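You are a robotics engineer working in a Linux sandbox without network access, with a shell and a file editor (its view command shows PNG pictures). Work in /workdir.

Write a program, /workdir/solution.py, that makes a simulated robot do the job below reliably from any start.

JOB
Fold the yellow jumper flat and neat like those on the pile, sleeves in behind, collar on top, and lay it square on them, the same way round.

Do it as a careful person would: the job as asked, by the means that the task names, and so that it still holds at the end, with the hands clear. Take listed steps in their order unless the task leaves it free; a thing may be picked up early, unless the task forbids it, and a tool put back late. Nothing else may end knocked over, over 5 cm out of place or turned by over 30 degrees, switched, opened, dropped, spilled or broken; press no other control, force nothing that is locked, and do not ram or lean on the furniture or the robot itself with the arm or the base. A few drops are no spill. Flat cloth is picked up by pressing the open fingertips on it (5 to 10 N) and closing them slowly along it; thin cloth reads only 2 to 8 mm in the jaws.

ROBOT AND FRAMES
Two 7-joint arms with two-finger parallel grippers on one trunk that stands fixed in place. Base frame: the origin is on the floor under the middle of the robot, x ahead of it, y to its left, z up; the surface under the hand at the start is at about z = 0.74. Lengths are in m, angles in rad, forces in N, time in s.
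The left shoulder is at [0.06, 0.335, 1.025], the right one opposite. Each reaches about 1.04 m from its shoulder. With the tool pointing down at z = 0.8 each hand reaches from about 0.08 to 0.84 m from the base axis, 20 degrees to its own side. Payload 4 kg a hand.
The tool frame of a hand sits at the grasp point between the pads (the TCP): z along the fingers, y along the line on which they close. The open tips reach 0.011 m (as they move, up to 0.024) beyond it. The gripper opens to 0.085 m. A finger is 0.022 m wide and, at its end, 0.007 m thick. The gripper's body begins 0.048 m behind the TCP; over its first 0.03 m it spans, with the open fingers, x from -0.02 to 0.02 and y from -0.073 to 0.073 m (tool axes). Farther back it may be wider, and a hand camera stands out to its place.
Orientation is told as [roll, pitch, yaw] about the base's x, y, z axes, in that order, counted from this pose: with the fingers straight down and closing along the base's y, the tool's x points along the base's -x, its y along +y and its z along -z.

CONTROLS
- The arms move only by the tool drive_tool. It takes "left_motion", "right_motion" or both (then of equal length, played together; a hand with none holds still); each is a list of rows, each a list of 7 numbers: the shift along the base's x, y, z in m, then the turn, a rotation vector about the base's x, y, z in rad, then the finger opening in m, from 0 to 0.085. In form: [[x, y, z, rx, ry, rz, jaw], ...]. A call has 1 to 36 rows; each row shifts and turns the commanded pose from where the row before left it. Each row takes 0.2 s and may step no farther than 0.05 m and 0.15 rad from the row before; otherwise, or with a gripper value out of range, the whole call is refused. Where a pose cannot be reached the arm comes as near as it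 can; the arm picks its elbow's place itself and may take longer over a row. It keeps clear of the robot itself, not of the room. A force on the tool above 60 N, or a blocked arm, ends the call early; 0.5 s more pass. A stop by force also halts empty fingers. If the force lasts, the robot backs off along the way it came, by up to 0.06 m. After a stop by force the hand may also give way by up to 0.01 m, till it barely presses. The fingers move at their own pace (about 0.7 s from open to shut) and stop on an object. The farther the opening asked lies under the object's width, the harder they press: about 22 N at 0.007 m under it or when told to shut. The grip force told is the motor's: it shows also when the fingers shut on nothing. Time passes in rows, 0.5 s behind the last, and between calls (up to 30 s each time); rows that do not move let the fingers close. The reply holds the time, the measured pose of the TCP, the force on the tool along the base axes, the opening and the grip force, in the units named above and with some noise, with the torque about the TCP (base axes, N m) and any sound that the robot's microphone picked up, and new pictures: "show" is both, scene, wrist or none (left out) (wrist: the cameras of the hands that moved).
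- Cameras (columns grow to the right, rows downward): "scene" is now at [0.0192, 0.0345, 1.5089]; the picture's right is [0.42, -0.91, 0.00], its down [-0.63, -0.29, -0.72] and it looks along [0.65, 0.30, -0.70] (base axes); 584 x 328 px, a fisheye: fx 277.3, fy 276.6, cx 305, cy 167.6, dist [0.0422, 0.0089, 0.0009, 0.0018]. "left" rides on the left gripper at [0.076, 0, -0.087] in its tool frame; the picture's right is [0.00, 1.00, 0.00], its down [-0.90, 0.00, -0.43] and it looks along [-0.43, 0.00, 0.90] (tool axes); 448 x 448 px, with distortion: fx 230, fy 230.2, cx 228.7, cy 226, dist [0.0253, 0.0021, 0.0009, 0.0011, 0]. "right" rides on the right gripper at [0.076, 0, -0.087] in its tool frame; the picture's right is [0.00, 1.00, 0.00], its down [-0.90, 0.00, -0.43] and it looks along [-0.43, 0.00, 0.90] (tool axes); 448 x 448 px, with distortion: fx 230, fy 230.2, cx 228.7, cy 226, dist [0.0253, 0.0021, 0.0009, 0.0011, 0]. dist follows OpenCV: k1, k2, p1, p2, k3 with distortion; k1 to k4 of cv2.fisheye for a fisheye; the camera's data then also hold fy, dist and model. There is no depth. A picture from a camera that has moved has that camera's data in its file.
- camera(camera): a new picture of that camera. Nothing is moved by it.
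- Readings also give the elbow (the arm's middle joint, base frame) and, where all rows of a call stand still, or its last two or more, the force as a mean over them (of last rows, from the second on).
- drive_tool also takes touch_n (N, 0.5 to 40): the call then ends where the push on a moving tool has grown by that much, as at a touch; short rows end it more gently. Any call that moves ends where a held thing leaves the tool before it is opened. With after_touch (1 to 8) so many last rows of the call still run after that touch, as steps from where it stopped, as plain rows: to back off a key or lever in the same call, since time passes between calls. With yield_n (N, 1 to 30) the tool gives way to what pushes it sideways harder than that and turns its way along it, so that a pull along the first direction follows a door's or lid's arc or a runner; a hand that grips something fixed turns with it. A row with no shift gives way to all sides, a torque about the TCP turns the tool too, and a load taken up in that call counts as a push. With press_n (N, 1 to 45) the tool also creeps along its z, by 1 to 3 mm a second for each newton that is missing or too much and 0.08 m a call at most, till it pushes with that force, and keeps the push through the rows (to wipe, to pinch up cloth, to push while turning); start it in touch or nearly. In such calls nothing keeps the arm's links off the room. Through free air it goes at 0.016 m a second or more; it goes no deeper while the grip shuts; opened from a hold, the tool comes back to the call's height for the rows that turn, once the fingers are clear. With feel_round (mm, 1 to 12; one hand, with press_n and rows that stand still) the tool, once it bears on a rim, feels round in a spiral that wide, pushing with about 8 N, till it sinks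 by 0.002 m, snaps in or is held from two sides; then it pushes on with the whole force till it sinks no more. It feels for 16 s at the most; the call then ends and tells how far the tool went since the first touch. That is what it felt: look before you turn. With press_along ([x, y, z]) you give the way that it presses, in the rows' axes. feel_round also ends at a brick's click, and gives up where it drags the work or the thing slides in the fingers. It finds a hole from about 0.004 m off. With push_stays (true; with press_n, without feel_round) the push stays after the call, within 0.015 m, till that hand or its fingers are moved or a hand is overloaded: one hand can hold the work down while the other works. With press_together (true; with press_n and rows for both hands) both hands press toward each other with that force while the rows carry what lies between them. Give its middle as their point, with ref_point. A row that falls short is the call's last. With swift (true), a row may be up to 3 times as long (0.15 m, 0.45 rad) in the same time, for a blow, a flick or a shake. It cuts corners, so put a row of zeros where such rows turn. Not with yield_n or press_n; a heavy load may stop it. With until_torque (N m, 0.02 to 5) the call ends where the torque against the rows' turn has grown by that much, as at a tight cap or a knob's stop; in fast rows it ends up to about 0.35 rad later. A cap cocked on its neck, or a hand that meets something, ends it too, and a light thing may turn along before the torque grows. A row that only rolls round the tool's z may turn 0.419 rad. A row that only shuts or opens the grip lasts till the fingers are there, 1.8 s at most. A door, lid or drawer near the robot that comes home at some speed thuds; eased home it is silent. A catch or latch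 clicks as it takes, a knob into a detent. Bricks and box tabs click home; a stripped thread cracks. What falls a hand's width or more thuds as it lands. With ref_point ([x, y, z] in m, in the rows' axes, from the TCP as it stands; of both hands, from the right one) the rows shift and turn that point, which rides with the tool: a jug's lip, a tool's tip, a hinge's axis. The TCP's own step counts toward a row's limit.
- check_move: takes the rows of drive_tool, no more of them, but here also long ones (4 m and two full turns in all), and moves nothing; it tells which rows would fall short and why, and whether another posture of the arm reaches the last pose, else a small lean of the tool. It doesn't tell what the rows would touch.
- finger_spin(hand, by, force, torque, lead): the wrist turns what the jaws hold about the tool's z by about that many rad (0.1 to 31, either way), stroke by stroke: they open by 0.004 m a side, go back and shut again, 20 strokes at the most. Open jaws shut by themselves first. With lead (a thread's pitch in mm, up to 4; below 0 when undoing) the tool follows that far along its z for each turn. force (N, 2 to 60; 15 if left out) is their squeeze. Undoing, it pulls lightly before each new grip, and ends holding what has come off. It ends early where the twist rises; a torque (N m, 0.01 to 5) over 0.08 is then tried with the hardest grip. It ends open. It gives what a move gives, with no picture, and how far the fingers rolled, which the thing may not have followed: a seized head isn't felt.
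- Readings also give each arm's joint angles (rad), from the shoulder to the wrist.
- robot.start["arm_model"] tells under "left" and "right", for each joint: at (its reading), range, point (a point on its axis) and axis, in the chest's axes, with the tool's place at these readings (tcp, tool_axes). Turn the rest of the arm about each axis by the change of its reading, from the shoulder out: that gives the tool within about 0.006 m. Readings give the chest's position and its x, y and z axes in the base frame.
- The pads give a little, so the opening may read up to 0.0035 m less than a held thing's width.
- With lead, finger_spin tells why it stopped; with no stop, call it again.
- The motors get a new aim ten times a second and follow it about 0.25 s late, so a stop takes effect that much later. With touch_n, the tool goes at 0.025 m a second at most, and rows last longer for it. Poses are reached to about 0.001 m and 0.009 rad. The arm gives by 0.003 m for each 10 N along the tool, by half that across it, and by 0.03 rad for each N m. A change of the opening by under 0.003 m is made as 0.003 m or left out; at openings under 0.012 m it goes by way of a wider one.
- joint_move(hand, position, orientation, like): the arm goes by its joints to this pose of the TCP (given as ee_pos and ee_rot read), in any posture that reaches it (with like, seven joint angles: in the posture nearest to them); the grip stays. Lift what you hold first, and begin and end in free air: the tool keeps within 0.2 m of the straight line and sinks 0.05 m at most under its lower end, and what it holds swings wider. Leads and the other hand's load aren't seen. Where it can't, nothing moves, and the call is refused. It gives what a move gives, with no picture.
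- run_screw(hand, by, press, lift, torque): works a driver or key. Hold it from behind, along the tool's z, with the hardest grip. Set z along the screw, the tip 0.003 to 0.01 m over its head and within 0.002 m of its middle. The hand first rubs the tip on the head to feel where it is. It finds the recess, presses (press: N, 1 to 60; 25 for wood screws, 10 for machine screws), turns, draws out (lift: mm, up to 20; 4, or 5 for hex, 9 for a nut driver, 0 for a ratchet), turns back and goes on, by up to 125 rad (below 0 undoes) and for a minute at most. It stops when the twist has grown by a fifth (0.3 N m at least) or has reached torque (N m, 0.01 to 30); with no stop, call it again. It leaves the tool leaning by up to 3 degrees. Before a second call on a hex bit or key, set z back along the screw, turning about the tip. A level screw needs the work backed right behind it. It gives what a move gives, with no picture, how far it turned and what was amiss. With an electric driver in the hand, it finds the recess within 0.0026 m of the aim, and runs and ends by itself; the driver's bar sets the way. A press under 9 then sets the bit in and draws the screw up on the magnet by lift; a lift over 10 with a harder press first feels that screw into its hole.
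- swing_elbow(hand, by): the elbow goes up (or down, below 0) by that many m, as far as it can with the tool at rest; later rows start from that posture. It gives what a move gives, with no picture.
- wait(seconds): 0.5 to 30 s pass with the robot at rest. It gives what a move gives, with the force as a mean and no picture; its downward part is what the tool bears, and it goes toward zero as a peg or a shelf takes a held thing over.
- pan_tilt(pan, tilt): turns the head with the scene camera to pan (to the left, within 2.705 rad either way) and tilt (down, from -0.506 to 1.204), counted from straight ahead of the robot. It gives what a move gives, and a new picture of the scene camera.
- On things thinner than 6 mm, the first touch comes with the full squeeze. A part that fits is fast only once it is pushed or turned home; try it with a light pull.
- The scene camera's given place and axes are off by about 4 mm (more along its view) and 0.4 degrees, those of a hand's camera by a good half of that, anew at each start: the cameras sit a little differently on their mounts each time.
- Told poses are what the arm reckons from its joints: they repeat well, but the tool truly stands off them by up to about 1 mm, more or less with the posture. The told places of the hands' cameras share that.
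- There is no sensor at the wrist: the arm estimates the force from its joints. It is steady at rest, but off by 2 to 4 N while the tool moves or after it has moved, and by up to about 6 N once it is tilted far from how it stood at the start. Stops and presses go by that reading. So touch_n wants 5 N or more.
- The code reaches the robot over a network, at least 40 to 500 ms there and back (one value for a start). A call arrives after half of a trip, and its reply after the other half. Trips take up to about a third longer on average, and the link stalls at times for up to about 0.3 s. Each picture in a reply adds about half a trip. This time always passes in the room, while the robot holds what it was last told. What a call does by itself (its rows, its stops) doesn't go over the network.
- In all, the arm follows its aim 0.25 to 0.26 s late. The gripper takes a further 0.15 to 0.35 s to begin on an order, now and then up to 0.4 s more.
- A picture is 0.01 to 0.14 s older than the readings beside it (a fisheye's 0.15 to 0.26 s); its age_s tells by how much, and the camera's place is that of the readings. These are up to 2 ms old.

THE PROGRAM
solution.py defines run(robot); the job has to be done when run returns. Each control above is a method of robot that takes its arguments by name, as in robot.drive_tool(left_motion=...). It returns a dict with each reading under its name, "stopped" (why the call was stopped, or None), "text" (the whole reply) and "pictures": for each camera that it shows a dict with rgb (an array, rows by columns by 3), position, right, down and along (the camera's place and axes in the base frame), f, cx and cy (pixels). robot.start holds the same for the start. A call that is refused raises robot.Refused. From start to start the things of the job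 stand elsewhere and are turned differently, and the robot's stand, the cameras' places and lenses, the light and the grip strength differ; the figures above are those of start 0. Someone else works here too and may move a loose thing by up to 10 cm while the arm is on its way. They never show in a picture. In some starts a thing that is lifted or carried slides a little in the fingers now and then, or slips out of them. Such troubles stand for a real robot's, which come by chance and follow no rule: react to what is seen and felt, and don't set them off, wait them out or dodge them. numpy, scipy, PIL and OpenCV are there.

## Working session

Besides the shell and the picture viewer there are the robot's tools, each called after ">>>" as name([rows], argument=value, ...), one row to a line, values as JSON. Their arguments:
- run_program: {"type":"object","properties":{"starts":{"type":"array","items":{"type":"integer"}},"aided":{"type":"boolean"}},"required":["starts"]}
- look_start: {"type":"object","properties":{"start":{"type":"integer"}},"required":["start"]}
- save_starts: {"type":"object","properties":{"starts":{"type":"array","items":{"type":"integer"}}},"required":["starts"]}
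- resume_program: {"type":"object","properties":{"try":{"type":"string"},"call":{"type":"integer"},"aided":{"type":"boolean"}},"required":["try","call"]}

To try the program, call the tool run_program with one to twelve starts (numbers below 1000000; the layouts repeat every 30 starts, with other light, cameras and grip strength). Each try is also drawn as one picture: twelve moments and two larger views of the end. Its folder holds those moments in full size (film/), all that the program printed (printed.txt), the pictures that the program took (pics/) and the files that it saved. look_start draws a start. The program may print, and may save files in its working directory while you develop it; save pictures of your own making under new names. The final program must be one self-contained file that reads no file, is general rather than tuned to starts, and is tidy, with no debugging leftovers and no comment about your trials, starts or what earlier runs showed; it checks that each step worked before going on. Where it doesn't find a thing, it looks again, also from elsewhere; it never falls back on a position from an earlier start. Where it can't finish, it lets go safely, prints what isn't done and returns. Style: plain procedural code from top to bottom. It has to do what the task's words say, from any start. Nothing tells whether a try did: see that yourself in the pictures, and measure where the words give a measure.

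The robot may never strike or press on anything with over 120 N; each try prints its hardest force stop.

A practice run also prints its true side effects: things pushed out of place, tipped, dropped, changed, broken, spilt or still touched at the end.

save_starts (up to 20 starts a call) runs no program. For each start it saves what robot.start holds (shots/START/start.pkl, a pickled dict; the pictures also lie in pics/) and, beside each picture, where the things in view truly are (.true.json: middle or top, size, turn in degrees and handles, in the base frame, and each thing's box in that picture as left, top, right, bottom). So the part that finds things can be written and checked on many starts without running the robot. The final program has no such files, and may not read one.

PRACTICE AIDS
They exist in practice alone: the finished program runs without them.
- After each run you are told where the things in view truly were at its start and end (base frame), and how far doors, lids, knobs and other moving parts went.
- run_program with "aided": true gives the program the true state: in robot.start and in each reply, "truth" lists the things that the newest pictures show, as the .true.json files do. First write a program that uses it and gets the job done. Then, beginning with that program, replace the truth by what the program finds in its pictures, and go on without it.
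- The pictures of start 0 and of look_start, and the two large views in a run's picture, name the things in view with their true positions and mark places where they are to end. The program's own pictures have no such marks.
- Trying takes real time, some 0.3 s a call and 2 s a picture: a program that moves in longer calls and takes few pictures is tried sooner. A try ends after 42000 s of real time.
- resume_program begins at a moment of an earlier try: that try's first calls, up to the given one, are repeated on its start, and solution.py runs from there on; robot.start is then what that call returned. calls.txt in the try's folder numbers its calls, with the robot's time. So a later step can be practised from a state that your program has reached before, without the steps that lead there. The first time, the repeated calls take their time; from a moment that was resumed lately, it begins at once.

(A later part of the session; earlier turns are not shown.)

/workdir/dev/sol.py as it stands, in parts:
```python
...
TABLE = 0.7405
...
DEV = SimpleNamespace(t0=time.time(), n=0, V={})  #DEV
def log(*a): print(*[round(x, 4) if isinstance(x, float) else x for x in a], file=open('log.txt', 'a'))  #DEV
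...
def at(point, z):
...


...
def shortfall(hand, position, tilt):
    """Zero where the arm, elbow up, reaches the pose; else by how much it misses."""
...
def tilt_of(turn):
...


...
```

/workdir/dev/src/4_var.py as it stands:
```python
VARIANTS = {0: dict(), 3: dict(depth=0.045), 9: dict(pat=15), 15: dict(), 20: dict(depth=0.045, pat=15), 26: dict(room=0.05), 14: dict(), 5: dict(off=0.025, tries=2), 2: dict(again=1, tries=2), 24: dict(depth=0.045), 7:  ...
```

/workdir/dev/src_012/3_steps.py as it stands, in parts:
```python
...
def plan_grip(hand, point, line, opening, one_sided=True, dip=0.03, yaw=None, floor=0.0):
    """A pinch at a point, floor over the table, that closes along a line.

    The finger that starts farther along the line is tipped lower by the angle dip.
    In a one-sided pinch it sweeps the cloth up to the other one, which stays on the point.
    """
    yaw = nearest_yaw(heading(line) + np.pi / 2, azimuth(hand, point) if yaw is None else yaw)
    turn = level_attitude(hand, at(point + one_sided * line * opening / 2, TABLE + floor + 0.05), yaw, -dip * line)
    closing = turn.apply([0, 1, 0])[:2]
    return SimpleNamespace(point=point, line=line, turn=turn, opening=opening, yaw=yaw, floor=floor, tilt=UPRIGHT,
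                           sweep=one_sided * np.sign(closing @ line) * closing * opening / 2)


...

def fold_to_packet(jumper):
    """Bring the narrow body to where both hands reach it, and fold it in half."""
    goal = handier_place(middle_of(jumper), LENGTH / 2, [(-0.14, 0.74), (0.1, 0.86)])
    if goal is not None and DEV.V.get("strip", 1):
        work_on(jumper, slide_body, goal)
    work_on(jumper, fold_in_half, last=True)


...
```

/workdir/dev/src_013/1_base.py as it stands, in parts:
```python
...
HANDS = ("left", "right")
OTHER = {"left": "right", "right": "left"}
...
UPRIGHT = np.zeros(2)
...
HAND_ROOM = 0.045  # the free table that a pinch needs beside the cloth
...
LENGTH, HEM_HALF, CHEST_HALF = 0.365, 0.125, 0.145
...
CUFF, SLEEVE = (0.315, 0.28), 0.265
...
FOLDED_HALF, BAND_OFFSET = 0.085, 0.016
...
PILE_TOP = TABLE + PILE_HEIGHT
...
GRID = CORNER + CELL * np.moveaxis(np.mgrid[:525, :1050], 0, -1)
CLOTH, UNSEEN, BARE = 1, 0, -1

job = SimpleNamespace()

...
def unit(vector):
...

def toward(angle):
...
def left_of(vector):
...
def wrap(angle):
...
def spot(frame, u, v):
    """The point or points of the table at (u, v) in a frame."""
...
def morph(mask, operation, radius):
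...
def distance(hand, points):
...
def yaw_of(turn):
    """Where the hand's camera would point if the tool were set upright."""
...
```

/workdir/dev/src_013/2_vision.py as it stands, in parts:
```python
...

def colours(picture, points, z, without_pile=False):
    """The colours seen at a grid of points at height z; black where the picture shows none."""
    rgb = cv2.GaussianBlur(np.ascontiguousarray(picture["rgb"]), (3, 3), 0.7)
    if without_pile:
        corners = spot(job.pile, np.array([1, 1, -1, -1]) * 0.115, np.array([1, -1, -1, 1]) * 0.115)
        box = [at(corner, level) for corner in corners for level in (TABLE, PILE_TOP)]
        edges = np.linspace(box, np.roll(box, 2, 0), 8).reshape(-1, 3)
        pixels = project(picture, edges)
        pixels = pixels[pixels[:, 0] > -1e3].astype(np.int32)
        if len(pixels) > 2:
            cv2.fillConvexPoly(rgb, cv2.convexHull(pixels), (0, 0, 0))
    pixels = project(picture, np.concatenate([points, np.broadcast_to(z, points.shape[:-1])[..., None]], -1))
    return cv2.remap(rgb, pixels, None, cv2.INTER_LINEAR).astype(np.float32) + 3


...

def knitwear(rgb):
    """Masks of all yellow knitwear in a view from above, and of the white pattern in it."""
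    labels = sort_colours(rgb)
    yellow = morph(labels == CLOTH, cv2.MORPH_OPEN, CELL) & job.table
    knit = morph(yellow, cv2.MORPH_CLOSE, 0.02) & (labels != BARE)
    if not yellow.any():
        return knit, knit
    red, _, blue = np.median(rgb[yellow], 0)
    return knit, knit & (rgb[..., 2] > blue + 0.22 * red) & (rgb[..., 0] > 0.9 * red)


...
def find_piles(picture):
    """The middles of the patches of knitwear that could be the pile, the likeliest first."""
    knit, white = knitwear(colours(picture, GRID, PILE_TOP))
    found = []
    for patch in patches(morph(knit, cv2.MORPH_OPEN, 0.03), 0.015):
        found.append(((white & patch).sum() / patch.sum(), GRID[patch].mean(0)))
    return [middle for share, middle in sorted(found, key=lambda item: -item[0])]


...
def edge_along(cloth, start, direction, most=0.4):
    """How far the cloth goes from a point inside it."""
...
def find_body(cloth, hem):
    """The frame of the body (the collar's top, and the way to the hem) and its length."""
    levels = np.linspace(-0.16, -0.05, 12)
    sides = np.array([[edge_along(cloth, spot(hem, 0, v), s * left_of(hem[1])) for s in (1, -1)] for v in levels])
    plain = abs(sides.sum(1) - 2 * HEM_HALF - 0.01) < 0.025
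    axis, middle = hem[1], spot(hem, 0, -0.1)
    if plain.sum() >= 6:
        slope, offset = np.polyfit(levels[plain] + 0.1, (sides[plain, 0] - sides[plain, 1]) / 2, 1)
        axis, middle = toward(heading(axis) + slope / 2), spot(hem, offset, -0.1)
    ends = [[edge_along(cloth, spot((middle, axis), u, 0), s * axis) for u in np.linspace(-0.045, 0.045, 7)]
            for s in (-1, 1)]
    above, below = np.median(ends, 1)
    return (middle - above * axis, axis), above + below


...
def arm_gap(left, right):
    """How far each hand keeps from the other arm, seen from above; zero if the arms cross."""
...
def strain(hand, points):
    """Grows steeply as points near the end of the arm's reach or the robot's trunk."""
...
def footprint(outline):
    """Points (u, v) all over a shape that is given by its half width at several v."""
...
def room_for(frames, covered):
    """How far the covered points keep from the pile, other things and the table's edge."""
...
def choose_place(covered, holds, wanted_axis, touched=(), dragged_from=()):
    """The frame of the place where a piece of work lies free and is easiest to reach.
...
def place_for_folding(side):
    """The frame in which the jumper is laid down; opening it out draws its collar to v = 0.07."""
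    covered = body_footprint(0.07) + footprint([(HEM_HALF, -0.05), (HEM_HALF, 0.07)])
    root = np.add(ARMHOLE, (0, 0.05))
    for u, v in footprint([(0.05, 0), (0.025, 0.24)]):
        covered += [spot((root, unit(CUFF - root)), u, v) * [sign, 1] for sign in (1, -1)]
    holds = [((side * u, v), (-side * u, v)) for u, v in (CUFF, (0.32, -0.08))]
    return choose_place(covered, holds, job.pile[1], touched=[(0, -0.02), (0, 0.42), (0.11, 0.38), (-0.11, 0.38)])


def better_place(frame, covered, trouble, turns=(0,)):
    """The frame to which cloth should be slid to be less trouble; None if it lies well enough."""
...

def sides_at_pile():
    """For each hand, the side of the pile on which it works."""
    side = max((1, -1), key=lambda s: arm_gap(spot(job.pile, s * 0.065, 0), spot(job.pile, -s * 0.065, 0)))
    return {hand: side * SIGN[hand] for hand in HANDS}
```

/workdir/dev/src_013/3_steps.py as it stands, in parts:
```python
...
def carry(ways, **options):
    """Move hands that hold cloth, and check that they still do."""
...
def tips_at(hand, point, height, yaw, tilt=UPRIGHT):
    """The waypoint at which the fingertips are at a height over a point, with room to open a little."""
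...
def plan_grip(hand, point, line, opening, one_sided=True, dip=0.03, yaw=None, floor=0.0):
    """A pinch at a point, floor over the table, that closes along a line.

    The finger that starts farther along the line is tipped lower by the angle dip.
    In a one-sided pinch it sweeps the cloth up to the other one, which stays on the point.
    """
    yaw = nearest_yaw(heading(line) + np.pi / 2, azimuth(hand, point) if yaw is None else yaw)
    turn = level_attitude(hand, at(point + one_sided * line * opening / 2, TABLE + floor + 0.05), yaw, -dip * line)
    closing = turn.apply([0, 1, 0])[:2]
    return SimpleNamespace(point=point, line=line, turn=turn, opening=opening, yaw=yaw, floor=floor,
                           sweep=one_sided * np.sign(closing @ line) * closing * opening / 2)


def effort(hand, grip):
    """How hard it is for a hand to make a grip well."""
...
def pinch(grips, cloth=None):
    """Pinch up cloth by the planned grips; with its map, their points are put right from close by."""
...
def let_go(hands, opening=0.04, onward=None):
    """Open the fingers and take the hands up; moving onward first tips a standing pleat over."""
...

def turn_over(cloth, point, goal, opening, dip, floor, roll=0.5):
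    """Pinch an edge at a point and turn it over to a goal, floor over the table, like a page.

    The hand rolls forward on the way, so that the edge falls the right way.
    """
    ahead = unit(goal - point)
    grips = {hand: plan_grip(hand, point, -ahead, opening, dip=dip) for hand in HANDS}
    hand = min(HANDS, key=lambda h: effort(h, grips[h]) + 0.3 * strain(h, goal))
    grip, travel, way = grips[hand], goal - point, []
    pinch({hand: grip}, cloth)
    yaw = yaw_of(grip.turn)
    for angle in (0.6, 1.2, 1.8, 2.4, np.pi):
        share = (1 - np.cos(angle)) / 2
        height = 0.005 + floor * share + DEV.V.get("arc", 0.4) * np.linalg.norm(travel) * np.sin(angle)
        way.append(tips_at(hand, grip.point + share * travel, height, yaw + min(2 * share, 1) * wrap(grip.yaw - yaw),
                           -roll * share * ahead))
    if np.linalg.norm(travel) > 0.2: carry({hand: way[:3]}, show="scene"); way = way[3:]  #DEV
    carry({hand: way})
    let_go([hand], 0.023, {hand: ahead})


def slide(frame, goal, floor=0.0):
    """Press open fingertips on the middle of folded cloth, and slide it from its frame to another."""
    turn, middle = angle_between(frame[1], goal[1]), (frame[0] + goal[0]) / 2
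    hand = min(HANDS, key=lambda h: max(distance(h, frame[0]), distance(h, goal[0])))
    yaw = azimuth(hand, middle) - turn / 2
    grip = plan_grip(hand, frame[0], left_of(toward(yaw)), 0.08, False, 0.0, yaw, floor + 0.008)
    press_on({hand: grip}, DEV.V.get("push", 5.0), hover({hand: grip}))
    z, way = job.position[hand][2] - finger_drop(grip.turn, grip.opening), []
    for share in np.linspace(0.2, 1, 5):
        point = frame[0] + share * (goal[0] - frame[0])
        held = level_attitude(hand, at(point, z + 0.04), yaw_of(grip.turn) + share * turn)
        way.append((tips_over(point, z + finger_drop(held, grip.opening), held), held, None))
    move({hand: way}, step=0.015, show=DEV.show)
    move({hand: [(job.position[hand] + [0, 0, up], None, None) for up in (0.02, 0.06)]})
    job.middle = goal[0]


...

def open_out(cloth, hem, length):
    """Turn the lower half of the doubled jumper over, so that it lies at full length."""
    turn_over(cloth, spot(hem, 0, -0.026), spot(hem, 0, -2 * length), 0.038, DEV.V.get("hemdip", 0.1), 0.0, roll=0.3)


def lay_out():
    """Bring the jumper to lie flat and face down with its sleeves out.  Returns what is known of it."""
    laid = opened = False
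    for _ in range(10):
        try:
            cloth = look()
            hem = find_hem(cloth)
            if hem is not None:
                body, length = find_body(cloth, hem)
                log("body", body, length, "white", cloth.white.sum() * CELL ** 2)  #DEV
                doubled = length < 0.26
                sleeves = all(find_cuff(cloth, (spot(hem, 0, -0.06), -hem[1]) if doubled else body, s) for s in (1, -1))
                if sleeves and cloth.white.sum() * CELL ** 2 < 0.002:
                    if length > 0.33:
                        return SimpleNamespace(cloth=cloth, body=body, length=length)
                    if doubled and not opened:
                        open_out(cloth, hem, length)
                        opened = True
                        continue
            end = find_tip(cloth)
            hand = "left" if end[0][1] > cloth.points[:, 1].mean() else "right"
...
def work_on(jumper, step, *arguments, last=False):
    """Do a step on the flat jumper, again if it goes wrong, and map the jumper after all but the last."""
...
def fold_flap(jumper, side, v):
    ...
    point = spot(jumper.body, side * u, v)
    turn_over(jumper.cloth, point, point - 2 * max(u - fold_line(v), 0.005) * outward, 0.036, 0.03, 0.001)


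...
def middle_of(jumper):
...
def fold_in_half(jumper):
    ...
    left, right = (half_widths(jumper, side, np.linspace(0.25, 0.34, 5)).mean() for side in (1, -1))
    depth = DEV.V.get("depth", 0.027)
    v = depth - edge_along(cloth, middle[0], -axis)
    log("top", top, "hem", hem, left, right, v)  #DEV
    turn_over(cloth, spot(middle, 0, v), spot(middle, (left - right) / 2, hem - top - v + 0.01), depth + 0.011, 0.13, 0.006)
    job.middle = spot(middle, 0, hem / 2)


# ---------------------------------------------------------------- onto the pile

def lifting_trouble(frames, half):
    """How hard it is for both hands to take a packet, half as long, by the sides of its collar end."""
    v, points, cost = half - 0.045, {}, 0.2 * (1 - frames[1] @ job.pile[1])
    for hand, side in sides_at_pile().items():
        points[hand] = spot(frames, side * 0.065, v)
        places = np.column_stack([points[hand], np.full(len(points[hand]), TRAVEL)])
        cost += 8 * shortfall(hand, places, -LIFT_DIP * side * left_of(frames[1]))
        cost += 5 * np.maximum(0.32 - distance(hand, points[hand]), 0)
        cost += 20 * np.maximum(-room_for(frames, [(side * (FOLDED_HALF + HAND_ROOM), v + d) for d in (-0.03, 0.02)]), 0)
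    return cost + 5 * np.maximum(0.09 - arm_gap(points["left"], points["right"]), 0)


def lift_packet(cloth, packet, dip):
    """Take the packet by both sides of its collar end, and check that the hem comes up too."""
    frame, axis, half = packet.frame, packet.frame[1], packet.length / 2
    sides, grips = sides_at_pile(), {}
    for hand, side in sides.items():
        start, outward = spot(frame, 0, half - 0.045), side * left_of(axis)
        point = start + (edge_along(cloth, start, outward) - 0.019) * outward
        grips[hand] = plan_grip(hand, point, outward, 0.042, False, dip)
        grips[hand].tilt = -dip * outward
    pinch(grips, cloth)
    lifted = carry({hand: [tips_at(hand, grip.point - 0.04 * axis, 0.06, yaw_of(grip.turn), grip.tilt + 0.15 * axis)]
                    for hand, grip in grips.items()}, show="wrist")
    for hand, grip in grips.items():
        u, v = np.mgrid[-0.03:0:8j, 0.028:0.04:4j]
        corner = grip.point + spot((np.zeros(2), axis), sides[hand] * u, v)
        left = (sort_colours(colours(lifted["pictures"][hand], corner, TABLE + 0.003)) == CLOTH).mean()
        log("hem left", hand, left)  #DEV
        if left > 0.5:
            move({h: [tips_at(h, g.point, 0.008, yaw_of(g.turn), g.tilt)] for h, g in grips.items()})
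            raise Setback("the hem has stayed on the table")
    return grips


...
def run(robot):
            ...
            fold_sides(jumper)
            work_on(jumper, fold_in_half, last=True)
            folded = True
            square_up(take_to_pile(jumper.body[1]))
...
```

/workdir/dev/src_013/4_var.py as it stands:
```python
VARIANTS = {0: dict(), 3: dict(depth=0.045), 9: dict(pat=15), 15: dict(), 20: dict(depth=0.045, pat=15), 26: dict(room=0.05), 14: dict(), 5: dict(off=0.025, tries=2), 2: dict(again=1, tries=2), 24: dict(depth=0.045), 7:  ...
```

```bash
cd /workdir/dev; python3 - <<'EOF'
import re
def sub(f,a,b,n=1):
    s=open(f).read(); assert s.count(a)>=1,(f,a); open(f,'w').write(s.replace(a,b,n))
V='src/2_vision.py'; S='src/3_steps.py'; B='src/1_base.py'
sub(B,'CLOTH, UNSEEN, BARE = 1, 0, -1\n','CLOTH, UNSEEN, BARE = 1, 0, -1\nTABLE_TINT = np.array([0.735, 1.0, 0.84])\n')
sub(V,'''def colours(picture, points, z, without_pile=False):
    """The colours seen at a grid of points at height z; black where the picture shows none."""
    rgb = cv2.GaussianBlur(np.ascontiguousarray(picture["rgb"]), (3, 3), 0.7)
''','''def balanced(picture):
    """A picture's colours, smoothed and freed of their cast by way of the table's green."""
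    rgb = cv2.GaussianBlur(picture["rgb"].astype(np.float32), (3, 3), 0.7) + 3
    red, green, blue = np.moveaxis(rgb, -1, 0)
    table = (green > 1.13 * red) & (green > 0.98 * blue) & (green > 50)
    if table.mean() > 0.1:
        tint = np.median(rgb[table] / green[table, None], 0)
        rgb *= np.clip(TABLE_TINT / tint, 0.8, 1.25)
    return rgb


def colours(picture, points, z, without_pile=False):
    """The colours seen at a grid of points at height z; black where the picture shows none."""
    rgb = balanced(picture)
''')
sub(V,'return cv2.remap(rgb, pixels, None, cv2.INTER_LINEAR).astype(np.float32) + 3','return cv2.remap(rgb, pixels, None, cv2.INTER_LINEAR)')
sub(V,'''def knitwear(rgb):
    """Masks of all yellow knitwear in a view from above, and of the white pattern in it."""''','''def knitwear(rgb, bridge=0.02):
    """Masks of all yellow knitwear in a view from above, and of the white pattern in it."""''')
sub(V,'morph(yellow, cv2.MORPH_CLOSE, 0.02)','morph(yellow, cv2.MORPH_CLOSE, bridge)')
sub(V,'knit, white = knitwear(colours(picture, GRID, PILE_TOP))\n    found','knit, white = knitwear(colours(picture, GRID, PILE_TOP), 0.04)\n    found')
sub(V,'''    """The frame of the body (the collar's top, and the way to the hem) and its length."""''','''    """The frame of the body (the collar's top, and the way to the hem), its length, and whether its sides lie straight."""''')
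sub(V,'    return (middle - above * axis, axis), above + below','    return (middle - above * axis, axis), above + below, plain.sum() >= 6')
sub(V,'''(CUFF, (0.32, -0.08))]
    return choose_place(covered, holds, job.pile[1], touched=[(0, -0.02), (0, 0.42), (0.11, 0.38), (-0.11, 0.38)])''','''(CUFF, (0.32, -0.08), (0.1, -0.03), (0.11, 0.27))]
    return choose_place(covered, holds, job.pile[1], touched=[(0.11, 0.38), (-0.11, 0.38)])''')
sub(V,'''def sides_at_pile():
    """For each hand, the side of the pile on which it works."""
    side = max((1, -1), key=lambda s: arm_gap(spot(job.pile, s * 0.065, 0), spot(job.pile, -s * 0.065, 0)))''','''def sides_of(frame):
    """For each hand, the side of a frame on which it works without crossing the other."""
    side = max((1, -1), key=lambda s: arm_gap(spot(frame, s * 0.08, 0), spot(frame, -s * 0.08, 0)))''')
s=open(S).read().replace('sides_at_pile()','sides_of(job.pile)'); open(S,'w').write(s)
sub(S,'return SimpleNamespace(point=point, line=line, turn=turn, opening=opening, yaw=yaw, floor=floor,','return SimpleNamespace(point=point, line=line, turn=turn, opening=opening, yaw=yaw, floor=floor, tilt=UPRIGHT,')
s=open(S).read(); a=s.index('def turn_over('); b=s.index('def slide(')
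s=s[:a]+'''def turn_over(grips, travels, floor=0.0, roll=0.5):
    """Turn pinched edges over by their travels, like a page, and let them go floor over the table.

    The hands roll forward on the way, so that the edges fall the right way.
    """
    ways = {hand: [] for hand in grips}
    for hand, grip in grips.items():
        travel, yaw = travels[hand], yaw_of(grip.turn)
        for angle in (0.6, 1.2, 1.8, 2.4, np.pi):
            share = (1 - np.cos(angle)) / 2
            height = 0.005 + floor * share + DEV.V.get("arc", 0.4) * np.linalg.norm(travel) * np.sin(angle)
            ways[hand].append(tips_at(hand, grip.point + share * travel, height, yaw + min(2 * share, 1) * wrap(grip.yaw - yaw),
                                      grip.tilt - roll * share * unit(travel)))
    if np.linalg.norm(travel) > 0.2: carry({h: w[:3] for h, w in ways.items()}, show="scene"); ways = {h: w[3:] for h, w in ways.items()}  #DEV
    carry(ways)
    let_go(list(grips), 0.023, {hand: unit(travel) for hand, travel in travels.items()})


def fold_edge(cloth, point, goal, opening, dip, floor):
    """Turn an edge over from a point to a goal, with the hand that does it more easily."""
    grips = {hand: plan_grip(hand, point, unit(point - goal), opening, dip=dip) for hand in HANDS}
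    hand = min(HANDS, key=lambda h: effort(h, grips[h]) + 0.3 * strain(h, goal))
    pinch({hand: grips[hand]}, cloth)
    turn_over({hand: grips[hand]}, {hand: goal - point}, floor)


'''+s[b:]
a=s.index('def open_out('); b=s.index('def lay_out(')
s=s[:a]+'''def open_out(cloth, hem, length):
    """Turn the lower half of the doubled jumper over by the hem's corners, as far as both hands reach."""
    sides, grips, travels = sides_of(hem), {}, {}
    for far in np.linspace(2 * length, length + 0.06, 30):
        if all(distance(hand, spot(hem, side * 0.111, -far)) < DEV.V.get("reach", 0.96) for hand, side in sides.items()):
            break
    log("open short", 2 * length - far)  #DEV
    for hand, side in sides.items():
        point = spot(hem, side * 0.106, -0.026)
        grips[hand], travels[hand] = plan_grip(hand, point, hem[1], 0.038), spot(hem, side * 0.111, -far) - point
        grips[hand].tilt = -0.04 * side * left_of(hem[1])
    pinch(grips, cloth)
    turn_over(grips, travels, roll=0.3)


def draw_out(hem, length):
    """Stroke the hem away from the collar until no pleat is left across the body."""
    slide((spot(hem, 0, -0.05), hem[1]), (spot(hem, 0, LENGTH - length - 0.035), hem[1]))


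'''+s[b:]
s=s.replace('''                body, length = find_body(cloth, hem)
''','''                body, length, straight = find_body(cloth, hem)
''').replace('''                    if length > 0.33:
                        return SimpleNamespace(cloth=cloth, body=body, length=length)
                    if doubled and not opened:
                        open_out(cloth, hem, length)
                        opened = True
                        continue
''','''                    if straight and length > (0.335 if strokes == 2 else 0.352):
                        return SimpleNamespace(cloth=cloth, body=body, length=length)
                    if doubled and not opened:
                        open_out(cloth, hem, length)
                        opened = True
                        continue
                    if straight and not doubled and strokes < 2:
                        draw_out(hem, length)
                        strokes += 1
                        continue
''').replace('''    laid = opened = False
    for _ in range(10):''','''    laid, opened, strokes = False, False, 0
    for _ in range(DEV.V.get("rounds", 6)):''').replace('''            laid = opened = False
            open_by''','''            laid, opened, strokes = False, False, 0
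            open_by''').replace('''log("body", body, length, "white"''','''log("body", body, length, straight, "white"''')
s=s.replace('turn_over(jumper.cloth, point, point - 2','fold_edge(jumper.cloth, point, point - 2')
a=s.index('    depth = DEV.V.get("depth", 0.027)'); b=s.index('# ---------------------------------------------------------------- onto the pile')
s=s[:a]+'''    depth = DEV.V.get("depth", 0.027)
    log("top", top, "hem", hem, left, right)  #DEV
    job.middle = spot(middle, 0, hem / 2)
    if DEV.V.get("half", 2) == 1:
        v = depth - edge_along(cloth, middle[0], -axis)
        return fold_edge(cloth, spot(middle, 0, v), spot(middle, (left - right) / 2, hem - top - v + 0.01), depth + 0.011, 0.13, 0.006)
    grips, travels, inward = {}, {}, {}
    for hand, side in sides_of(job.pile).items():
        side *= np.sign(axis @ job.pile[1])
        v = 0.027 - np.mean([edge_along(cloth, spot(middle, s * 0.058, 0), -axis) for s in (1, -1)])
        grips[hand] = plan_grip(hand, spot(middle, side * 0.058, v), -axis, 0.038, dip=0.13)
        travels[hand] = spot(middle, (left - right) / 2 + side * 0.062, hem - top - v + 0.01) - grips[hand].point
        inward[hand] = -side * left_of(axis)
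    # The hands keep apart by leaning outward; the more so if both cameras stand between them.
    facing = {hand: toward(grips[hand].yaw) @ inward[hand] > 0 for hand in HANDS}
    for hand in HANDS:
        grips[hand].tilt = (0.36 if all(facing.values()) else 0.25) * inward[hand]
    first = max(HANDS, key=lambda hand: facing[hand] + distance(hand, grips[hand].point))
    pinch({first: grips[first]}, cloth)
    carry({first: [tips_at(first, grips[first].point, 0.012, yaw_of(job.turn[first]), 2 * grips[first].tilt)]})
    pinch({OTHER[first]: grips[OTHER[first]]}, cloth)
    carry({hand: [tips_at(hand, grip.point, 0.012, yaw_of(grip.turn), grip.tilt)] for hand, grip in grips.items()}, show=DEV.scene)
    turn_over(grips, travels, 0.006)


def folding_trouble(frames):
    """How hard it is for both hands to bring the shoulders of the narrow body over onto its hem."""
    cost = 0.2 * (1 - frames[1] @ job.pile[1])
    for v, reach in ((-0.15, 0.74), (0.16, 0.8)):
        points = {hand: spot(frames, side * 0.06, v) for hand, side in sides_of(job.pile).items()}
        for hand, point in points.items():
            cost += 5 * (np.maximum(distance(hand, point) - reach, 0) + np.maximum(0.32 - distance(hand, point), 0))
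        cost += 5 * np.maximum(0.09 - arm_gap(points["left"], points["right"]), 0)
    hands = footprint([(0.08, -LENGTH / 2 - HAND_ROOM), (0.11, -LENGTH / 2), (0.11, LENGTH / 2), (0.08, LENGTH / 2 + 0.03)])
    return cost + 20 * np.maximum(-room_for(frames, hands), 0)


def fold_to_packet(jumper):
    """Bring the narrow body to where both hands reach it, and fold it in half."""
    for _ in range(2 * (DEV.V.get("half", 2) == 2)):
        goal = better_place(middle_of(jumper), footprint([(FOLDED_HALF, -LENGTH / 2), (FOLDED_HALF, LENGTH / 2)]),
                            folding_trouble, 0.1 * np.arange(-9, 10))
        if goal is None:
            break
        work_on(jumper, slide_body, goal)
    work_on(jumper, fold_in_half, last=True)


'''+s[b:]
s=s.replace('''            work_on(jumper, fold_in_half, last=True)
            folded''','''            fold_to_packet(jumper)
            folded''').replace('''        grips[hand].tilt = -dip * outward''','''        grips[hand].tilt = -dip * outward''')
open(S,'w').write(s)
EOF
grep -h "^body.*white" ../runs/01[12]_*/log.txt | awk '{print $(NF-2)}' | sort | tr '\n' ' '
echo 'VARIANTS = {}  #DEV' > src/4_var.py; python3 build.py dev /workdir/dev/sol.py; python3 t9.py; for l in 0 3 9 15 20 26 8 13; do python3 mock.py $l | tail -1;  grep -E "^(cuffs|open short|better|SETBACK)" /tmp/mock/log.txt; done
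```

```text
0.206 0.208 0.208 0.209 0.209 0.209 0.209 0.21 0.21 0.21 0.211 0.211 0.211 0.211 0.211 0.212 0.212 0.213 0.214 0.215 0.216 0.216 0.217 0.219 0.362 0.362 0.364 0.364 0.364 0.365 0.366 0.366 0.366 0.366 0.367 0.367 0.367 0.368 0.368 0.369 0.369 0.37 0.37 0.37 0.371 0.371 0.371 0.372 True [array([ 0.616, -0.33 ]), array([ 0.629, -0.065])]
True [array([ 0.613, -0.326]), array([ 0.627, -0.061]), array([ 1.057, -0.002])]
True [array([ 0.614, -0.334]), array([ 0.626, -0.068]), array([ 1.05 , -0.035])]
0 t 343 held 105 far {} near {'slide0': 0.13, 'slide1': 0.21}
cuffs (array([0.4  , 0.384]), array([0.966, 0.259]))
open short 0.0802
better (array([0.647, 0.43 ]), array([0.966, 0.257])) (array([0.647, 0.43 ]), array([0.966, 0.257])) 0.0 0.0
better (array([0.647, 0.43 ]), array([0.966, 0.257])) (array([0.557, 0.34 ]), array([ 0.971, -0.238])) 1.6684 0.4329
better (array([0.555, 0.341]), array([ 0.971, -0.239])) (array([0.555, 0.341]), array([ 0.971, -0.239])) 0.328 0.328
better (array([0.645, 0.319]), array([ 0.97 , -0.243])) (array([0.435, 0.349]), array([ 0.999, -0.046])) 0.8319 0.1405
better (array([0.435, 0.349]), array([ 0.999, -0.052])) (array([0.435, 0.334]), array([ 0.999, -0.052])) 0.0309 0.017
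3 t 354 held 104 far {} near {'open_by_cuffs.press_on pile': -0.006, 'open_by_cuffs.close_on pile': -0.006, 'slide2': 0.26, 'slide3': 0.22}
cuffs (array([0.52, 0.42]), array([ 0.991, -0.131]))
open short 0.0797
better (array([0.765, 0.368]), array([ 0.991, -0.132])) (array([0.765, 0.383]), array([ 0.991, -0.132])) 0.02 0.006
better (array([0.765, 0.368]), array([ 0.991, -0.132])) (array([0.51 , 0.383]), array([ 0.999, -0.032])) 2.2832 0.5811
better (array([0.508, 0.384]), array([ 1.   , -0.028])) (array([0.508, 0.384]), array([ 1.   , -0.028])) 0.4672 0.4672
better (array([0.602, 0.381]), array([ 1.   , -0.027])) (array([0.377, 0.381]), array([ 1.   , -0.027])) 1.0842 0.0963
better (array([0.377, 0.38 ]), array([ 0.999, -0.034])) (array([0.377, 0.38 ]), array([ 0.999, -0.034])) 0.0066 0.0066
9 t 342 held 105 far {} near {'open_by_cuffs.press_on pile': -0.0, 'open_by_cuffs.close_on pile': -0.0, 'slide2': 0.2, 'slide3': 0.09}
cuffs (array([0.412, 0.48 ]), array([ 0.991, -0.131]))
open short 0.0159
better (array([0.657, 0.428]), array([ 0.991, -0.132])) (array([0.657, 0.428]), array([ 0.991, -0.132])) 0.0 0.0
better (array([0.657, 0.428]), array([ 0.991, -0.132])) (array([0.462, 0.428]), array([ 0.991, -0.132])) 1.5994 0.626
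better (array([0.459, 0.428]), array([ 0.991, -0.132])) (array([0.459, 0.428]), array([ 0.991, -0.132])) 0.5468 0.5468
better (array([0.552, 0.416]), array([ 0.99 , -0.138])) (array([0.582, 0.326]), array([ 0.591, -0.807])) 0.9303 0.4153
better (array([0.582, 0.327]), array([ 0.589, -0.808])) (array([0.582, 0.327]), array([ 0.589, -0.808])) 0.3049 0.3049
15 t 346 held 106 far {'fold_in_half.hover': 0.728} near {'open_by_cuffs.press_on pile': 0.002, 'open_by_cuffs.close_on pile': -0.0, 'slide2': 0.14, 'slide3': 0.2}
cuffs (array([0.4  , 0.384]), array([0.966, 0.259]))
open short 0.0807
better (array([0.646, 0.43 ]), array([0.966, 0.258])) (array([0.646, 0.43 ]), array([0.966, 0.258])) 0.0 0.0
better (array([0.646, 0.43 ]), array([0.966, 0.258])) (array([0.556, 0.325]), array([ 0.972, -0.237])) 1.6612 0.3873
better (array([0.553, 0.326]), array([ 0.972, -0.236])) (array([0.553, 0.326]), array([ 0.972, -0.236])) 0.2782 0.2782
better (array([0.643, 0.304]), array([ 0.971, -0.24 ])) (array([0.448, 0.349]), array([ 0.971, -0.24 ])) 1.0172 0.1105
better (array([0.448, 0.348]), array([ 0.968, -0.251])) (array([0.448, 0.348]), array([ 0.968, -0.251])) 0.0317 0.0317
20 t 337 held 104 far {} near {'slide0': 0.14, 'slide1': 0.04}
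cuffs (array([0.352, 0.396]), array([0.991, 0.131]))
open short 0.0
better (array([0.602, 0.409]), array([0.991, 0.133])) (array([0.602, 0.409]), array([0.991, 0.133])) 0.0 0.0
better (array([0.602, 0.409]), array([0.991, 0.133])) (array([0.512, 0.304]), array([ 0.965, -0.264])) 1.2042 0.1679
better (array([0.51 , 0.305]), array([ 0.964, -0.264])) (array([0.51 , 0.305]), array([ 0.964, -0.264])) 0.0728 0.0728
better (array([0.6  , 0.281]), array([ 0.964, -0.265])) (array([0.57 , 0.251]), array([ 0.964, -0.265])) 0.3966 0.0899
better (array([0.571, 0.251]), array([ 0.966, -0.26 ])) (array([0.571, 0.251]), array([ 0.966, -0.26 ])) 0.0721 0.0721
26 t 336 held 103 far {} near {'slide0': 0.16, 'slide1': 0.08}
cuffs (array([0.412, 0.324]), array([0.966, 0.259]))
open short 0.0374
better (array([0.658, 0.37 ]), array([0.967, 0.254])) (array([0.658, 0.37 ]), array([0.967, 0.254])) 0.0 0.0
better (array([0.658, 0.37 ]), array([0.967, 0.254])) (array([0.553, 0.25 ]), array([ 0.971, -0.241])) 1.3193 0.1141
better (array([0.55 , 0.251]), array([ 0.969, -0.245])) (array([0.55 , 0.251]), array([ 0.969, -0.245])) 0.0002 0.0002
better (array([0.641, 0.228]), array([ 0.969, -0.248])) (array([0.566, 0.243]), array([ 0.969, -0.248])) 0.3327 0.0308
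better (array([0.567, 0.244]), array([ 0.969, -0.248])) (array([0.567, 0.244]), array([ 0.969, -0.248])) 0.0002 0.0002
8 t 338 held 104 far {} near {'slide0': 0.15, 'slide1': 0.1}
cuffs (array([0.448, 0.312]), array([0.991, 0.131]))
open short 0.0212
better (array([0.698, 0.325]), array([0.991, 0.133])) (array([0.698, 0.325]), array([0.991, 0.133])) 0.0 0.0
better (array([0.698, 0.325]), array([0.991, 0.133])) (array([0.593, 0.22 ]), array([ 0.934, -0.358])) 1.2197 0.18
better (array([0.59 , 0.221]), array([ 0.935, -0.354])) (array([0.59 , 0.221]), array([ 0.935, -0.354])) 0.0699 0.0699
better (array([0.678, 0.188]), array([ 0.935, -0.355])) (array([0.588, 0.233]), array([ 0.935, -0.355])) 0.4116 0.1103
better (array([0.588, 0.233]), array([ 0.935, -0.355])) (array([0.588, 0.233]), array([ 0.935, -0.355])) 0.0701 0.0701
13 t 341 held 105 far {} near {'slide0': 0.15, 'slide1': 0.08}
cuffs (array([0.352, 0.408]), array([0.991, 0.131]))
open short 0.0106
better (array([0.603, 0.421]), array([0.991, 0.134])) (array([0.603, 0.421]), array([0.991, 0.134])) 0.0 0.0
better (array([0.603, 0.421]), array([0.991, 0.134])) (array([0.513, 0.301]), array([ 0.965, -0.262])) 1.2894 0.102
better (array([0.511, 0.301]), array([ 0.966, -0.259])) (array([0.511, 0.301]), array([ 0.966, -0.259])) 0.0019 0.0019
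better (array([0.6  , 0.277]), array([ 0.965, -0.264])) (array([0.525, 0.292]), array([ 0.965, -0.264])) 0.3066 0.0327
better (array([0.526, 0.292]), array([ 0.962, -0.273])) (array([0.526, 0.292]), array([ 0.962, -0.273])) 0.0024 0.0024
```

```bash
cd /workdir/dev; python3 - <<'EOF'
S='src/3_steps.py'; s=open(S).read()
s=s.replace('''    for hand, side in sides_of(job.pile).items():
        side *= np.sign(axis @ job.pile[1])
''','''    for hand, side in sides_of(middle).items():
''')
open(S,'w').write(s)
EOF
cat > src/4_var.py <<'EOF'
VARIANTS = {0: dict(half=2), 3: dict(half=1), 9: dict(half=2), 15: dict(half=1, depth=0.045), 20: dict(half=2, pat=15), 26: dict(half=1, room=0.05), 14: dict(half=2), 5: dict(half=1, depth=0.045), 2: dict(half=2, again=1, tries=2), 24: dict(half=1, arc=0.46, pat=15), 7: dict(half=2, off=0.025), 10: dict(half=1, reach=0.8, depth=0.06)}  #DEV
EOF
python3 build.py dev /workdir/dev/sol.py; timeout 560 python3 mock.py 3 15 14 5 24 7 10 26 2>&1 | tail -60; python3 build.py; rm -rf src_014; cp -r src src_014
```

```text
The jumper lies folded on the pile.
real 10
3 t 326 held 94 far {} near {'open_by_cuffs.press_on pile': -0.006, 'open_by_cuffs.close_on pile': -0.006, 'slide2': 0.47}
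The jumper lies folded on the pile.
real 22
15 t 314 held 95 far {} near {'open_by_cuffs.press_on pile': 0.002, 'open_by_cuffs.close_on pile': -0.0, 'slide2': 0.34}
The jumper lies folded on the pile.
real 36
14 t 296 held 106 far {} near {'slide0': 0.04, 'fold_in_half.turn_over arms': -0.022, 'fold_in_half.let_go arms': -0.014, 'park arms': -0.006}
The jumper lies folded on the pile.
real 48
5 t 284 held 95 far {} near {'slide0': 0.04}
The jumper lies folded on the pile.
real 61
24 t 333 held 95 far {} near {'slide0': 0.17}
forced
Not done: the jumper does not lie folded on the pile.
real 76
7 t 330 held 107 far {} near {'slide0': 0.09, 'slide1': 0.06}
The jumper lies folded on the pile.
real 88
10 t 302 held 94 far {} near {'slide0': 0.19}
The jumper lies folded on the pile.
real 101
26 t 327 held 93 far {} near {'slide0': 0.05, 'slide1': 0.28}
```

```bash
cd /workdir/dev; python3 mock.py 14 | tail -1; grep -n -A22 "^top" /tmp/mock/log.txt | cut -c1-200; cat > /tmp/dbg.py <<'EOF'
import re
s=open('/workdir/dev/sol.py').read()
s=s.replace("    if np.linalg.norm(travel) > 0.2: carry(","    if floor>0.005: print([(h,[(w[0], tilt_of(w[1]), round(yaw_of(w[1]),2)) for w in ws]) for h,ws in ways.items()])\n    if np.linalg.norm(travel) > 0.2: carry(")
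open('/workdir/dev/sol.py','w').write(s)
EOF
python3 /tmp/dbg.py; python3 mock.py 14 | sed 's/)), (/\n/g; s/array//g; s/np.float64//g'
```

```text
14 t 296 held 106 far {} near {'slide0': 0.04, 'fold_in_half.turn_over arms': -0.022, 'fold_in_half.let_go arms': -0.014, 'park arms': -0.006}
151:top 0.183 hem 0.187 0.083 0.0844
152-hover t=223.1 real=12  | r [ 0.604 -0.033  0.81 ] err 0.000 F[0, 0, 0] gap 38.0/20 j[0.0, 0.5, 0.0, 1.3, 0.0, 1.3, 0.0]
153-shift [-0. -0.] agreement 0.90969527
154-press_on t=224.2 real=12  | r [ 0.604 -0.033  0.764] err 0.000 F[0, 0, 8] gap 38.0/20 j[0.0, 0.5, 0.0, 1.3, 0.0, 1.3, 0.0]
155-close_on t=225.7 real=12  | r [ 0.585 -0.033  0.765] err 0.000 F[0, 0, 8] gap 3.0/20 j[0.0, 0.5, 0.0, 1.3, 0.0, 1.3, 0.0]
156-close_on t=226.4 real=12  | r [ 0.585 -0.033  0.773] err 0.000 F[0, 0, 8] gap 3.0/20 j[0.0, 0.5, 0.0, 1.3, 0.0, 1.3, 0.0]
157-GRIP r 3.0 lean 0.13 yaw off 0.00
158-fold_in_half t=228.1 real=12  | r [ 0.582 -0.047  0.778] err 0.000 F[0, 0, 0] gap 3.0/20 j[0.0, 0.5, 0.0, 1.3, 0.0, 1.3, 0.0]
159-hover t=232.4 real=13  | l [0.605 0.083 0.81 ] err 0.000 F[0, 0, 0] gap 38.0/20 j[0.0, 0.5, 0.0, 1.3, 0.0, 1.3, 0.0]
160-shift [-0. -0.] agreement 0.91594213
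161-press_on t=233.5 real=13  | l [0.605 0.083 0.764] err 0.000 F[0, 0, 8] gap 38.0/20 j[0.0, 0.5, 0.0, 1.3, 0.0, 1.3, 0.0]
162-close_on t=235.0 real=13  | l [0.586 0.083 0.765] err 0.000 F[0, 0, 8] gap 3.0/20 j[0.0, 0.5, 0.0, 1.3, 0.0, 1.3, 0.0]
163-close_on t=235.7 real=13  | l [0.586 0.083 0.773] err 0.000 F[0, 0, 8] gap 3.0/20 j[0.0, 0.5, 0.0, 1.3, 0.0, 1.3, 0.0]
164-GRIP l 3.0 lean 0.13 yaw off 0.00
165-fold_in_half t=236.8 real=13  | l [0.583 0.091 0.779] err 0.000 F[0, 0, 0] gap 3.0/20 j[0.0, 0.5, 0.0, 1.3, 0.0, 1.3, 0.0] | r [ 0.582 -0.04   0.779] err 0.000 F[0, 0, 0] gap 3.0/20 j[0.0, 0.5, 0.
166-turn_over t=238.5 real=13  | l [0.386 0.095 0.901] err 0.000 F[0, 0, 0] gap 3.0/20 j[0.0, 0.5, 0.0, 1.3, 0.0, 1.3, 0.0] | r [ 0.385 -0.041  0.901] err 0.000 F[0, 0, 0] gap 3.0/20 j[0.0, 0.5, 0.0, 
167-turn_over t=239.8 real=13  | l [0.266 0.089 0.78 ] err 0.000 F[0, 0, 0] gap 3.0/20 j[0.0, 0.5, 0.0, 1.3, 0.0, 1.3, 0.0] | r [ 0.261 -0.035  0.782] err 0.000 F[0, 0, 0] gap 3.0/20 j[0.0, 0.5, 0.0, 
168-let_go t=241.9 real=13  | l [0.246 0.09  0.89 ] err 0.000 F[0, 0, 0] gap 23.0/20 j[0.0, 0.5, 0.0, 1.3, 0.0, 1.3, 0.0] | r [ 0.241 -0.035  0.891] err 0.000 F[0, 0, 0] gap 23.0/20 j[0.0, 0.5, 0.0, 1
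169-park t=245.6 real=13  | l [0.33  0.577 1.06 ] err 0.000 F[0, 0, 0] gap 85.0/20 j[0.0, 0.5, 0.0, 1.3, 0.0, 1.3, 0.0] | r [ 0.33  -0.523  1.061] err 0.000 F[0, 0, 0] gap 85.0/20 j[0.0, 0.5, 0.0, 1.3
170-look t=248.5 real=13  | l [0.299 0.07  0.94 ] err 0.000 F[0, 0, 0] gap 85.0/20 j[0.0, 0.5, 0.0, 1.3, 0.0, 1.3, 0.0]
171-park t=251.2 real=13  | l [0.33  0.577 1.06 ] err 0.000 F[0, 0, 0] gap 85.0/20 j[0.0, 0.5, 0.0, 1.3, 0.0, 1.3, 0.0] | r [ 0.33  -0.523  1.061] err 0.000 F[0, 0, 0] gap 85.0/20 j[0.0, 0.5, 0.0, 1.3
172-packet (array([0.34 , 0.027]), array([-1.   ,  0.002])) [0.164 0.178] fill 0.9682 (array([ 0.001, -0.016]), np.float64(-0.0020191013693331428))
173-better (array([0.34 , 0.027]), array([-1.   ,  0.002])) (array([0.34 , 0.027]), array([-1.   ,  0.002])) 0.0008 0.0008
[('left', [(([0.555, 0.091, 0.844]), ([ 0.041, -0.361]), (-1.58
([0.481, 0.093, 0.893]), ([ 0.157, -0.363]), (-1.58
([0.386, 0.095, 0.901]), ([ 0.304, -0.367]), (-1.58
([0.308, 0.093, 0.864]), ([ 0.222, -0.19 ]), (-1.58
([0.266, 0.089, 0.78 ]), ([0.257, 0.049]), (-1.58))]), ('right', [(([ 0.554, -0.04 ,  0.844]), ([0.046, 0.36 ]), (1.56
([ 0.48 , -0.04 ,  0.893]), ([0.162, 0.361]), (1.56
([ 0.385, -0.041,  0.901]), ([0.309, 0.361]), (1.56
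([ 0.305, -0.039,  0.866]), ([0.317, 0.272]), (1.56
([ 0.261, -0.035,  0.782]), ([0.472, 0.062]), (1.56))])]
The jumper lies folded on the pile.
real 14
14 t 296 held 106 far {} near {'slide0': 0.04, 'fold_in_half.turn_over arms': -0.022, 'fold_in_half.let_go arms': -0.014, 'park arms': -0.006}
```

```bash
cd /workdir/dev; python3 - <<'EOF'
S='src/3_steps.py'; s=open(S).read()
s=s.replace('''    for v, reach in ((-0.15, 0.74), (0.16, 0.8)):''','''    for v, least, most in ((-0.15, 0.36, 0.74), (0.16, 0.4, 0.72)):''')
s=s.replace("np.maximum(distance(hand, point) - reach, 0) + np.maximum(0.32 - distance(hand, point), 0))","np.maximum(distance(hand, point) - most, 0) + np.maximum(least - distance(hand, point), 0))")
open(S,'w').write(s)
EOF
python3 build.py dev /workdir/dev/sol.py; for l in 14 7 2 0 9 20; do python3 mock.py $l | tail -1;  grep -E "^(better|SETBACK)" /tmp/mock/log.txt | sed -n 2,3p; done; python3 build.py; rm -rf src_014; cp -r src src_014
```

```text
14 t 296 held 105 far {'fold_in_half.hover': 0.731} near {'slide0': 0.13, 'fold_in_half.turn_over arms': -0.019, 'fold_in_half.let_go arms': -0.019}
better (array([0.402, 0.056]), array([-1.   ,  0.006])) (array([0.522, 0.011]), array([-1.   ,  0.006])) 0.6882 0.0521
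better (array([0.524, 0.011]), array([-1.  ,  0.01])) (array([0.524, 0.011]), array([-1.  ,  0.01])) 0.0009 0.0009
7 t 307 held 106 far {} near {'slide0': 0.11}
better (array([0.686, 0.136]), array([1.   , 0.002])) (array([0.581, 0.166]), array([ 0.826, -0.563])) 1.2356 0.1675
better (array([0.58 , 0.168]), array([ 0.829, -0.56 ])) (array([0.58 , 0.168]), array([ 0.829, -0.56 ])) 0.0632 0.0632
2 t 356 held 136 far {} near {'slide0': 0.12}
better (array([0.691, 0.11 ]), array([ 0.865, -0.501])) (array([0.586, 0.17 ]), array([ 0.811, -0.585])) 1.0255 0.0929
better (array([0.585, 0.171]), array([ 0.811, -0.585])) (array([0.585, 0.171]), array([ 0.811, -0.585])) 0.0266 0.0266
0 t 343 held 105 far {} near {'slide0': 0.13, 'slide1': 0.21}
better (array([0.647, 0.43 ]), array([0.966, 0.257])) (array([0.557, 0.34 ]), array([ 0.971, -0.238])) 2.225 0.8329
better (array([0.555, 0.341]), array([ 0.971, -0.239])) (array([0.555, 0.341]), array([ 0.971, -0.239])) 0.728 0.728
9 t 335 held 105 far {} near {'open_by_cuffs.press_on pile': -0.0, 'open_by_cuffs.close_on pile': -0.0, 'slide2': 0.15, 'fold_in_half.turn_over arms': 0.011, 'fold_in_half.let_go arms': 0.012, 'slide5': 0.03}
better (array([0.657, 0.428]), array([ 0.991, -0.132])) (array([0.627, 0.278]), array([ 0.513, -0.858])) 2.2738 1.1215
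better (array([0.627, 0.28 ]), array([ 0.513, -0.858])) (array([0.627, 0.265]), array([ 0.425, -0.905])) 0.9865 0.9835
20 t 344 held 103 far {} near {'slide0': 0.14}
better (array([0.602, 0.409]), array([0.991, 0.133])) (array([0.512, 0.304]), array([ 0.844, -0.537])) 1.6042 0.4407
better (array([0.51 , 0.305]), array([ 0.846, -0.534])) (array([0.51, 0.29]), array([ 0.846, -0.534])) 0.3142 0.2986
```

```bash
cd /workdir/dev; python3 - <<'EOF'
S='src/3_steps.py'; s=open(S).read()
s=s.replace('''            ways[hand].append(tips_at(hand, grip.point + share * travel, height, yaw + min(2 * share, 1) * wrap(grip.yaw - yaw),
                                      grip.tilt - roll * share * unit(travel)))
''','''            point = grip.point + share * travel
            tilts = grip.tilt - np.outer(np.linspace(roll * share, 0, 12), unit(travel))
            tilt = tilts[np.argmin(shortfall(hand, at(point, TABLE + height + 0.024) - 0.024 * np.c_[tilts, np.zeros(12)], tilts))]
            ways[hand].append(tips_at(hand, point, height, yaw + min(2 * share, 1) * wrap(grip.yaw - yaw), tilt))
''')
open(S,'w').write(s)
EOF
python3 build.py dev /workdir/dev/sol.py; for l in 14 9 7 0 20 2; do python3 mock.py $l | tail -1;  done; python3 build.py; rm -rf src_014; cp -r src src_014
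```

```text
14 t 296 held 105 far {'fold_in_half.hover': 0.731} near {'slide0': 0.13}
9 t 335 held 105 far {} near {'open_by_cuffs.press_on pile': -0.0, 'open_by_cuffs.close_on pile': -0.0, 'slide2': 0.15, 'slide3': 0.03}
7 t 306 held 105 far {} near {'slide0': 0.11}
0 t 343 held 105 far {} near {'slide0': 0.13, 'slide1': 0.21}
20 t 344 held 103 far {} near {'slide0': 0.14}
2 t 356 held 136 far {} near {'slide0': 0.12}
```

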